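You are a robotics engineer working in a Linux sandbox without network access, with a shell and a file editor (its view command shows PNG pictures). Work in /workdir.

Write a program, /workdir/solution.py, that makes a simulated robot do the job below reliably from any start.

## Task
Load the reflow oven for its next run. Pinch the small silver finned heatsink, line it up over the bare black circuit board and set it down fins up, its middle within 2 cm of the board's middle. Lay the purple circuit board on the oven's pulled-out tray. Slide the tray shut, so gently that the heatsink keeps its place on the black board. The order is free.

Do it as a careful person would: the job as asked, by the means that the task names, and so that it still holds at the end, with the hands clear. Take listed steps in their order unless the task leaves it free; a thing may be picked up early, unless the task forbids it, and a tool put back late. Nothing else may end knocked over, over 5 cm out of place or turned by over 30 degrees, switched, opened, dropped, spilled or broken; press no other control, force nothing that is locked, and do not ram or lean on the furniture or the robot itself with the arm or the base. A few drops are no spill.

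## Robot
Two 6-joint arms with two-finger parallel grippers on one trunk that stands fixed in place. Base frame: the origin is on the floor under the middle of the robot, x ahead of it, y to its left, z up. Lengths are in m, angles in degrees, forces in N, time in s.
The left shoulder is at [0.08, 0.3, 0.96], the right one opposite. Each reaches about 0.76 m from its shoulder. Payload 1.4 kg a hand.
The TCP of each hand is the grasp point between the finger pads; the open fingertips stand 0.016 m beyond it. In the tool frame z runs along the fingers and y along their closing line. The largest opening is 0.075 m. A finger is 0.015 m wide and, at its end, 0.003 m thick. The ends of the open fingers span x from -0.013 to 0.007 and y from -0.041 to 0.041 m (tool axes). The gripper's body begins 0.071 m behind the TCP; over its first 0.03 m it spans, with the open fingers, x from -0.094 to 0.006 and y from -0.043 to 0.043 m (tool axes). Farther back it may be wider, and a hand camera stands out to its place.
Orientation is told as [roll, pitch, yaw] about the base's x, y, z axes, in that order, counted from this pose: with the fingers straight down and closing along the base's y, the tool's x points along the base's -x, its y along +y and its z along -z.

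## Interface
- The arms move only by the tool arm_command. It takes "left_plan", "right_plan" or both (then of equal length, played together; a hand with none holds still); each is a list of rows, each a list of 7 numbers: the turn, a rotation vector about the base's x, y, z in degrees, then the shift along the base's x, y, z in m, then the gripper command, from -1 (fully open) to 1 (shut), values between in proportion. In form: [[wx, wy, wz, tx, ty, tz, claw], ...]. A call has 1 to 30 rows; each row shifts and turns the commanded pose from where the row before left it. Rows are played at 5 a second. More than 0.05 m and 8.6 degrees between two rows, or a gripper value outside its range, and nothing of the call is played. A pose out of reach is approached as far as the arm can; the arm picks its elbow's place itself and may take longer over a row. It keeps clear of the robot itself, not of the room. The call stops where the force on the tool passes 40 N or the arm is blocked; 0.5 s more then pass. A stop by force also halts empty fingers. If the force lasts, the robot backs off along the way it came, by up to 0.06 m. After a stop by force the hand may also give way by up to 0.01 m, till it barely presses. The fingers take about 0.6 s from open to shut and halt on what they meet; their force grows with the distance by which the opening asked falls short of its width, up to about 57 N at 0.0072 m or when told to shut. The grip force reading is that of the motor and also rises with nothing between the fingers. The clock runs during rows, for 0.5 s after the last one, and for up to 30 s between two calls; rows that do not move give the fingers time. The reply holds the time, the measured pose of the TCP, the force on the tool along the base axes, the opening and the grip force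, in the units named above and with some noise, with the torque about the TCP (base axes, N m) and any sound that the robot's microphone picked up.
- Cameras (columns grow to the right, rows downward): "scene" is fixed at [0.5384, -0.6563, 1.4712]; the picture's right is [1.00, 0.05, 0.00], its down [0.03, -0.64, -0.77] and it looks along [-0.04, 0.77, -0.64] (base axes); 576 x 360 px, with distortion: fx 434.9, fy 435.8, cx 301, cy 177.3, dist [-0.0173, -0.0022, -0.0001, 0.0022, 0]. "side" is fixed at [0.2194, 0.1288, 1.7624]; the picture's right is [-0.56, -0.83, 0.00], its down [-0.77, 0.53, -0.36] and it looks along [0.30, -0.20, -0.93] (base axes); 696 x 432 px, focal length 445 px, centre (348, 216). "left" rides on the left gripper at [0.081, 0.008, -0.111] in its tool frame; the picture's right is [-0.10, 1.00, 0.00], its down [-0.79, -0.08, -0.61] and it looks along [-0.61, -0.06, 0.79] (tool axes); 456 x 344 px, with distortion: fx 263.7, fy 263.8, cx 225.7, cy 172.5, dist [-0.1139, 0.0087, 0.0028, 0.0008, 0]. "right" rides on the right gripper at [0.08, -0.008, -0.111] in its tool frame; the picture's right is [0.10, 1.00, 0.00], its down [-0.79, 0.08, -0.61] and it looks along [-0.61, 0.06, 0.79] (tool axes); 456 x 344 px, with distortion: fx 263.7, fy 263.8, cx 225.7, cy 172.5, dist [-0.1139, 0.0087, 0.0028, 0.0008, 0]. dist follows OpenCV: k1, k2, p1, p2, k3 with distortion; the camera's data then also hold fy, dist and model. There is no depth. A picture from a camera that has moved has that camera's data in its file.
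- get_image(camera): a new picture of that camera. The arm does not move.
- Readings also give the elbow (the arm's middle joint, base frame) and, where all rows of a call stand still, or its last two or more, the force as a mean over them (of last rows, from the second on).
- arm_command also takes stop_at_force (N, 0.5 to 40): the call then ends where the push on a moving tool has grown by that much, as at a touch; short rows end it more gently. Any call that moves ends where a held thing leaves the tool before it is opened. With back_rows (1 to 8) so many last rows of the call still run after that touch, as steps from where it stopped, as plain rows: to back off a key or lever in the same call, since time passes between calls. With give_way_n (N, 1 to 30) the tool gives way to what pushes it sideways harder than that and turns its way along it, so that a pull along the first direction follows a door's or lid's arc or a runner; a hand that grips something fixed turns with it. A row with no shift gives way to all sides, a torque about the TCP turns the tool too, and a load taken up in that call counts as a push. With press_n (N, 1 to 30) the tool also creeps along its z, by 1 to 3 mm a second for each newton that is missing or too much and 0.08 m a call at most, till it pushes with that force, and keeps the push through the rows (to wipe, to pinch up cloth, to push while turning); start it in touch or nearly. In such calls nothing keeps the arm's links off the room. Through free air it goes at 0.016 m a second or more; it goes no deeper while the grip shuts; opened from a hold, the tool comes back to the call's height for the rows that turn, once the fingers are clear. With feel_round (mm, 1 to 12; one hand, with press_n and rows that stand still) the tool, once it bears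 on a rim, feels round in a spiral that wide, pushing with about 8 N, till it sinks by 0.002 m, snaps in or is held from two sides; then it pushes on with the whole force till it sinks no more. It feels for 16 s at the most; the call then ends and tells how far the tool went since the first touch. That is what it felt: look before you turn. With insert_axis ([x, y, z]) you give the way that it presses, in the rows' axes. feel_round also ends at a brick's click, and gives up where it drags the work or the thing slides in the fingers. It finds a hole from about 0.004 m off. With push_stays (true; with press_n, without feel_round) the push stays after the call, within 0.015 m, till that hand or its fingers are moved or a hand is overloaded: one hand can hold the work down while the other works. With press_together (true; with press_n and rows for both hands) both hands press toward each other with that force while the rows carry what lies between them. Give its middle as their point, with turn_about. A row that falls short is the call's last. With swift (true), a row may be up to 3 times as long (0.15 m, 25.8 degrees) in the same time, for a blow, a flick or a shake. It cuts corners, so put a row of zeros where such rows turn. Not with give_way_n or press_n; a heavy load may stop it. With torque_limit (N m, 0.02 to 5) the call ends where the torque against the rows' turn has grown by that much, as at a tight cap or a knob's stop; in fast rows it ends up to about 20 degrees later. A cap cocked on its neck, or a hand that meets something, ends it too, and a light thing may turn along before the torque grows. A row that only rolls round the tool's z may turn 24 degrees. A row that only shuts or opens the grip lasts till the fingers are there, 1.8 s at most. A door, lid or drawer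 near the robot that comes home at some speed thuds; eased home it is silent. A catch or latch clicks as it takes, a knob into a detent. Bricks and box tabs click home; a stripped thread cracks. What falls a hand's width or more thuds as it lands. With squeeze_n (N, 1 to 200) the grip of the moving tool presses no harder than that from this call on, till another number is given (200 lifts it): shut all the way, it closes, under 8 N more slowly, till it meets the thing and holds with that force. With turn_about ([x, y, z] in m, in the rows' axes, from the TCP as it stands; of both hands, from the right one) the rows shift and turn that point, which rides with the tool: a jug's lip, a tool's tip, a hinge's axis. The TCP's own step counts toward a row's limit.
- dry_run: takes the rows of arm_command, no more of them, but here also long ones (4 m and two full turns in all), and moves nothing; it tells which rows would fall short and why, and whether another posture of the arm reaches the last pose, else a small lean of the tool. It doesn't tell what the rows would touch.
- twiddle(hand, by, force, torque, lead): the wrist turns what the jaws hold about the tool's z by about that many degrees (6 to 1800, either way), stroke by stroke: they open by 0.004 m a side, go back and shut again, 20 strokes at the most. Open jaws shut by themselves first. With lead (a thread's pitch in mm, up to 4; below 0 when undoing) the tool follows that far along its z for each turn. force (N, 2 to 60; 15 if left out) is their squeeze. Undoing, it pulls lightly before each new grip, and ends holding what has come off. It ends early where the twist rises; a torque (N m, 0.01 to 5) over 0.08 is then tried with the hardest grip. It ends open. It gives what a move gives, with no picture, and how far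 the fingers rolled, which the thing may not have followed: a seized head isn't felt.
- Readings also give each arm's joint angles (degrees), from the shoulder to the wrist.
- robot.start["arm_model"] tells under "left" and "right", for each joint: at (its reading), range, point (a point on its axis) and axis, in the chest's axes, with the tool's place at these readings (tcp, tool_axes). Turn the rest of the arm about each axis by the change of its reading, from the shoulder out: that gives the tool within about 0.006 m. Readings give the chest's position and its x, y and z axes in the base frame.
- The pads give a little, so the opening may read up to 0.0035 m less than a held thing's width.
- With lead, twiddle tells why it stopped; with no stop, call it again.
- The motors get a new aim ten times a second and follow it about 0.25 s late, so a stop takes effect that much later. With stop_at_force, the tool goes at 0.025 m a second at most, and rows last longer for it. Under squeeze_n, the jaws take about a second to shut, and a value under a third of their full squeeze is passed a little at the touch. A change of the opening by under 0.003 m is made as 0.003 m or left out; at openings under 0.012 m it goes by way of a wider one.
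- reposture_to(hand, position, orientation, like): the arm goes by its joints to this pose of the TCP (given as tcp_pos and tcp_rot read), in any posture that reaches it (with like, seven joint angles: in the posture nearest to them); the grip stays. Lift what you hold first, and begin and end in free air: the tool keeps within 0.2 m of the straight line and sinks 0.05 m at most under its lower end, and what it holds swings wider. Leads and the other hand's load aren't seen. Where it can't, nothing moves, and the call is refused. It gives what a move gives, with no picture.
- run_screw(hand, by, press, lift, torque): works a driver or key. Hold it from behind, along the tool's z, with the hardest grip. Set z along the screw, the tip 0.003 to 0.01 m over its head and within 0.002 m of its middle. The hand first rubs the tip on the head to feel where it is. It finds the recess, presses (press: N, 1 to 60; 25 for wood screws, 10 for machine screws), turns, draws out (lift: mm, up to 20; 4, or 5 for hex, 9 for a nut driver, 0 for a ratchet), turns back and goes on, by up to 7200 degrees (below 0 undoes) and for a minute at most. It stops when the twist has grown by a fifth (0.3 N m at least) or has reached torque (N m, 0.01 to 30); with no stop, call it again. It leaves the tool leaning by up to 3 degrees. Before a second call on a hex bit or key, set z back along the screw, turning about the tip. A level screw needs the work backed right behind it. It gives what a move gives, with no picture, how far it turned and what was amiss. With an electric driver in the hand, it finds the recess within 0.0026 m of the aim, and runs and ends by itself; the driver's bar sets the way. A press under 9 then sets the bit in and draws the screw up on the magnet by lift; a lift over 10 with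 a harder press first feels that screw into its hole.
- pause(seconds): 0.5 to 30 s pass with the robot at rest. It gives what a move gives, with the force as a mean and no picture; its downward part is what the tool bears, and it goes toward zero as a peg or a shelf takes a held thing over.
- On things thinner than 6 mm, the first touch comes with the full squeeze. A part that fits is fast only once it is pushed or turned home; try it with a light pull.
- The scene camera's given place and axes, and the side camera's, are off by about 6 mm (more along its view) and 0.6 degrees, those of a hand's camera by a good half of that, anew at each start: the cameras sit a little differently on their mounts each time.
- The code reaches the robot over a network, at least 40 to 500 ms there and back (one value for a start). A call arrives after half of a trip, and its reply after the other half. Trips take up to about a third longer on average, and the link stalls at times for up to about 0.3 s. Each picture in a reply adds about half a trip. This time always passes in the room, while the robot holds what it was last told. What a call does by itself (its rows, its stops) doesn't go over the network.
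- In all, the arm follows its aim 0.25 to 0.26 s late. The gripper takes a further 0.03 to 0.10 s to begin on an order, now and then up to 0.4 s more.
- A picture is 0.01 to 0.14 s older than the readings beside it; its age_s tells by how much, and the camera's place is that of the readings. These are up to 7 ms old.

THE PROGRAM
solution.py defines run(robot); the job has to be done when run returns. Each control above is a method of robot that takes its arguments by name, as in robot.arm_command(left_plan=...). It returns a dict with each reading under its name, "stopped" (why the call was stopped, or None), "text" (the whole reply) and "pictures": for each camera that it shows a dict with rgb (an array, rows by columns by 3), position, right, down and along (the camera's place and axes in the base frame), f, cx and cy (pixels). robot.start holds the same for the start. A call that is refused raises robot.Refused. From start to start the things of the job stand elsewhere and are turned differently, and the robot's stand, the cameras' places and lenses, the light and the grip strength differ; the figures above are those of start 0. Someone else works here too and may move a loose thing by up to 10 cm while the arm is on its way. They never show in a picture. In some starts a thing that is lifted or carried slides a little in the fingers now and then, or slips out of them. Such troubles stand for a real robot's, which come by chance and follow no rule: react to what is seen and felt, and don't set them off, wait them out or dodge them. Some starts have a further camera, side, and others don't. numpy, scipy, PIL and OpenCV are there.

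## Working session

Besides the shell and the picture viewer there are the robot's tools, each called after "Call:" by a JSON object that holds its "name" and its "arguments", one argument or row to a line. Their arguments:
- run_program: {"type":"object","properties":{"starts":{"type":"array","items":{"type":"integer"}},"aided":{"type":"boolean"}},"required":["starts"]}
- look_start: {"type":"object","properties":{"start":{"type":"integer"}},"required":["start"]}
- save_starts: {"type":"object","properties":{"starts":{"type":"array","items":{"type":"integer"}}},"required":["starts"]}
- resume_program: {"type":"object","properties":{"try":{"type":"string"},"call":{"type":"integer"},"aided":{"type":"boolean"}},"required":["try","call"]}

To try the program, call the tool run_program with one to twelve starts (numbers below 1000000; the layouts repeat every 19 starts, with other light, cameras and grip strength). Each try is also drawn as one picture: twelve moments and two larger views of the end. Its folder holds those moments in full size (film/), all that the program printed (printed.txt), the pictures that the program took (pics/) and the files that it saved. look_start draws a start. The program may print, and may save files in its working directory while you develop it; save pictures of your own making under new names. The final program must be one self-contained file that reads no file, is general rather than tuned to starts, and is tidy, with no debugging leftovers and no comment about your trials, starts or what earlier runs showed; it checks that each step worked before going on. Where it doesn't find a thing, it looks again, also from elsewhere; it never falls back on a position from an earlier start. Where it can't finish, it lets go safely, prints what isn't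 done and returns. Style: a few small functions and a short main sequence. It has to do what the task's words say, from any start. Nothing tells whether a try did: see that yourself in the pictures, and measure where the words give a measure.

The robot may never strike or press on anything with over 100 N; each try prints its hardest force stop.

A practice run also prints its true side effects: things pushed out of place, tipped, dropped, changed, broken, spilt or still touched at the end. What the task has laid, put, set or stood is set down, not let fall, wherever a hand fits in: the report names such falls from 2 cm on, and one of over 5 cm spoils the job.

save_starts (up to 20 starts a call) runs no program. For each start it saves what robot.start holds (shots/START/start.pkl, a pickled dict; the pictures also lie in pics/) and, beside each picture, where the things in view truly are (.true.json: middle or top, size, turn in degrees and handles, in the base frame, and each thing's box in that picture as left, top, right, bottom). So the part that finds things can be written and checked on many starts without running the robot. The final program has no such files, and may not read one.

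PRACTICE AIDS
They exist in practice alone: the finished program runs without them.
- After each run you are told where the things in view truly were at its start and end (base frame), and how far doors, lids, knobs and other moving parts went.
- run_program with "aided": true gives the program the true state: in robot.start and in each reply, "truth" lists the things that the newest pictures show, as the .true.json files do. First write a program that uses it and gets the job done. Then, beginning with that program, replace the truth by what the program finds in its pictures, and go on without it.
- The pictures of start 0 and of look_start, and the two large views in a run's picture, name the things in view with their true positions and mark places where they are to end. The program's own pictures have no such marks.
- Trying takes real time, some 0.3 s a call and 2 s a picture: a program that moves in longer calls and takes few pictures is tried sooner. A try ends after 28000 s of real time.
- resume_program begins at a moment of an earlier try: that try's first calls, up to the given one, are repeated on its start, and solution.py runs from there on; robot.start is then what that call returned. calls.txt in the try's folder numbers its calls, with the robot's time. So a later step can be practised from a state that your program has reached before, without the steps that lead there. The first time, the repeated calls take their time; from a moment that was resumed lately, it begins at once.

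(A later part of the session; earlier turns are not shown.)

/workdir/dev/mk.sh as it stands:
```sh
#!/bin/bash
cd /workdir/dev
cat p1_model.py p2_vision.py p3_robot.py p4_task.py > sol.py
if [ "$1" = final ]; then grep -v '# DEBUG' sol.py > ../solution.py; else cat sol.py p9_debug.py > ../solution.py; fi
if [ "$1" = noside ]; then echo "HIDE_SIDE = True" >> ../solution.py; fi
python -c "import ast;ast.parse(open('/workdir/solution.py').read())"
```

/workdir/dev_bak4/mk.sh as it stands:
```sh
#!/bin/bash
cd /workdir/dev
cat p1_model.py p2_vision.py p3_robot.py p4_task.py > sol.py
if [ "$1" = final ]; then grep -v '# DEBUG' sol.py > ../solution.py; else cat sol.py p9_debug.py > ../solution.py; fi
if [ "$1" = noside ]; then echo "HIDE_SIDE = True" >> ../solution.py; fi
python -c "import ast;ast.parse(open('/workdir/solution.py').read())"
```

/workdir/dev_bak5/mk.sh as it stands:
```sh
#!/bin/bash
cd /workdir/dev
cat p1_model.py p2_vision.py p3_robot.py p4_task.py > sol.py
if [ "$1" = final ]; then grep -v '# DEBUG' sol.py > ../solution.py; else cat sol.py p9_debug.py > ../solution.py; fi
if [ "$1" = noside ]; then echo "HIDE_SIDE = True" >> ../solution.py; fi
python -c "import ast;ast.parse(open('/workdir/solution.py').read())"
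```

```bash
cd /workdir/dev && ./mk.sh final; cat pre_fric.py | cut -c1-170; k=$(sed -n 5p pre_fric.py); for d in $(grep -lF -- "$k" ../runs/*/solution.py | head -4); do echo $d; tail -n 12 $(dirname $d)/printed.txt | cut -c1-140; done
```

```text
def load_tray(cell):
    misplaced(cell, 0.005)
    def true(part):
        t = T[{"heatsink": "heatsink", "purple board": "lighting board"}[part.name]]
        return np.r_[(np.array(t["centre"]) - np.array(T0["reflow oven tray"]["top"]))[:2], BENCH_Z, t["yaw"]], t["tilt"]
    for part, spot in ((cell.purple, (0.03, -0.008, 0.0016)), (cell.heatsink, (0, 0, 0.022))):
        hand = cell.hands_near(part)[0]
        bring(hand, viewpoint(hand, part.points(part.place), hand.pose, 0.5)[0]); confirm(hand, part)
        hand.set_opening(0, squeeze_n=10)
        for k, (pitch, roll, give) in enumerate(((20, 0, 0.008), (20, 0, 0.016), (20, 25, 0.008), (20, 25, 0.016), (2, 0, 0.01), (2, 0, 0.01), (-10, 0, 0.01), (20, -8, 0.
            before, _ = true(part)
            yaw = 0 if pitch > 5 else 70 * hand.side
            pose = np.r_[0.0, 0, 0, yaw, pitch, roll * -hand.side]
            ends = fingertips(0) @ tool_axes(pose).T; share = np.exp(-(ends[:, 2:] - ends[:, 2].min()) / 0.002)
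            pose[:3] = before[:3] + turn_z(spot, before[3]) - (share * ends).sum(0) / share.sum()
            hand.travel(pose + shifted(0, 0, 0.03), [part]); hand.look(); hand.reach(pose + shifted(0, 0, 0.012))
            hand.creep(pose - shifted(0, 0, 0.03), DOWN, give)
            z0, F = hand.tcp[2] - pose[2], LOG[-1][2][hand.name + "_contact_force"]
            shift = shifted(0, 0.014 * (-1) ** k * hand.side, 0)
            p0 = hand.tcp
            hand.creep(hand.pose + shift, shift[:3] / stride(shift), 0.025, step=0.008, speed=0.02, leeway=0.02)
            moved = hand.tcp - p0; F2 = LOG[-1][2][hand.name + "_contact_force"]; tilt = true(part)[1]
            rise(hand, 0.02)
            print(part.name[:4], pitch, roll, give, "z", mm(z0), "F", round(F[2]), round(F2[2]), "hand", mm(moved), "part", mm((true(part)[0] - before)[:2]), round(true(p
        recover(cell, None)
    return [cell.purple]
../runs/014_start8/solution.py
py", line 1371, in g
    r = f(*a, **k); after(r, *a, **k); return r
  File "solution.py", line 725, in glide
    self.reach(end, np.clip(0.35 * room, 0.003, 0.012), speed)
    ~~~~~~~~~~^^^^^^^^^^^^^^^^^^^^^^^^^^^^^^^^^^^^^^^^^^^^^^^^
  File "solution.py", line 716, in reach
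    raise Setback(f"the {self.name} hand was held up on its way")
<run_path>.Setback: the left hand was held up on its way

calls 28 cpu 7
../runs/015_start8/solution.py
purp -10 0 0.01 z 2 F 6 3 hand [0 2 5] part [0 0] 0 0
purp 20 -8 0.01 z -3 F 6 2 hand [  3 -16   0] part [-2 -7] -2 0
heat 20 0 0.008 z 5 F 8 5 hand [  6 -19   0] part [ 0 -1] 0 0
heat 20 0 0.016 z 4 F 10 8 hand [ 5 14  0] part [1 2] 1 1
heat 20 25 0.008 z 5 F 5 2 hand [  1 -14   0] part [ 0 -2] -1 0
heat 20 25 0.016 z 3 F 10 5 hand [10 22  0] part [0 0] 2 13
heat 2 0 0.01 z 5 F 7 4 hand [  1 -16   0] part [ 0 -1] -1 0
heat 2 0 0.01 z 5 F 7 6 hand [ 0 16  0] part [0 2] 0 0
heat -10 0 0.01 z 5 F 5 2 hand [  0 -13   0] part [ 0 -2] 0 0
heat 20 -8 0.01 z 6 F 7 3 hand [ 2 14  0] part [0 1] 0 0
Not done: the purple board is not in place; the tray is not shut.
calls 429 cpu 19
```

```bash
cd /workdir && md5sum solution.py runs/038_start500/solution.py runs/039_start523/solution.py && grep -ciE "debug|truth|pickle|HIDE_SIDE" solution.py; grep -h "slipped out" runs/03[89]_*/printed.txt | sort | uniq -c; tail -n 14 solution.py
```

```text
a57db7417ad0152637fefa4c72d81100  solution.py
a57db7417ad0152637fefa4c72d81100  runs/038_start500/solution.py
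a57db7417ad0152637fefa4c72d81100  runs/039_start523/solution.py
0
      5 While putting it back: the heatsink slipped out of the fingers.
      1 While putting it back: the purple board slipped out of the fingers.


def run(robot):
    cell = find_cell(robot)
    if cell is None:
        print("Nothing is done: the oven with its pulled-out tray was not found.")
        return
    undone = [f"the {part.name} is not in place" for part in load_tray(cell)]
    if undone or not shut_tray(cell):
        undone.append("the tray is not shut")
    for hand in cell.hands:
        with suppress(Setback):
            hand.park()
    print(f"Not done: {'; '.join(undone)}." if undone else "Done: the tray is loaded and shut.")
```

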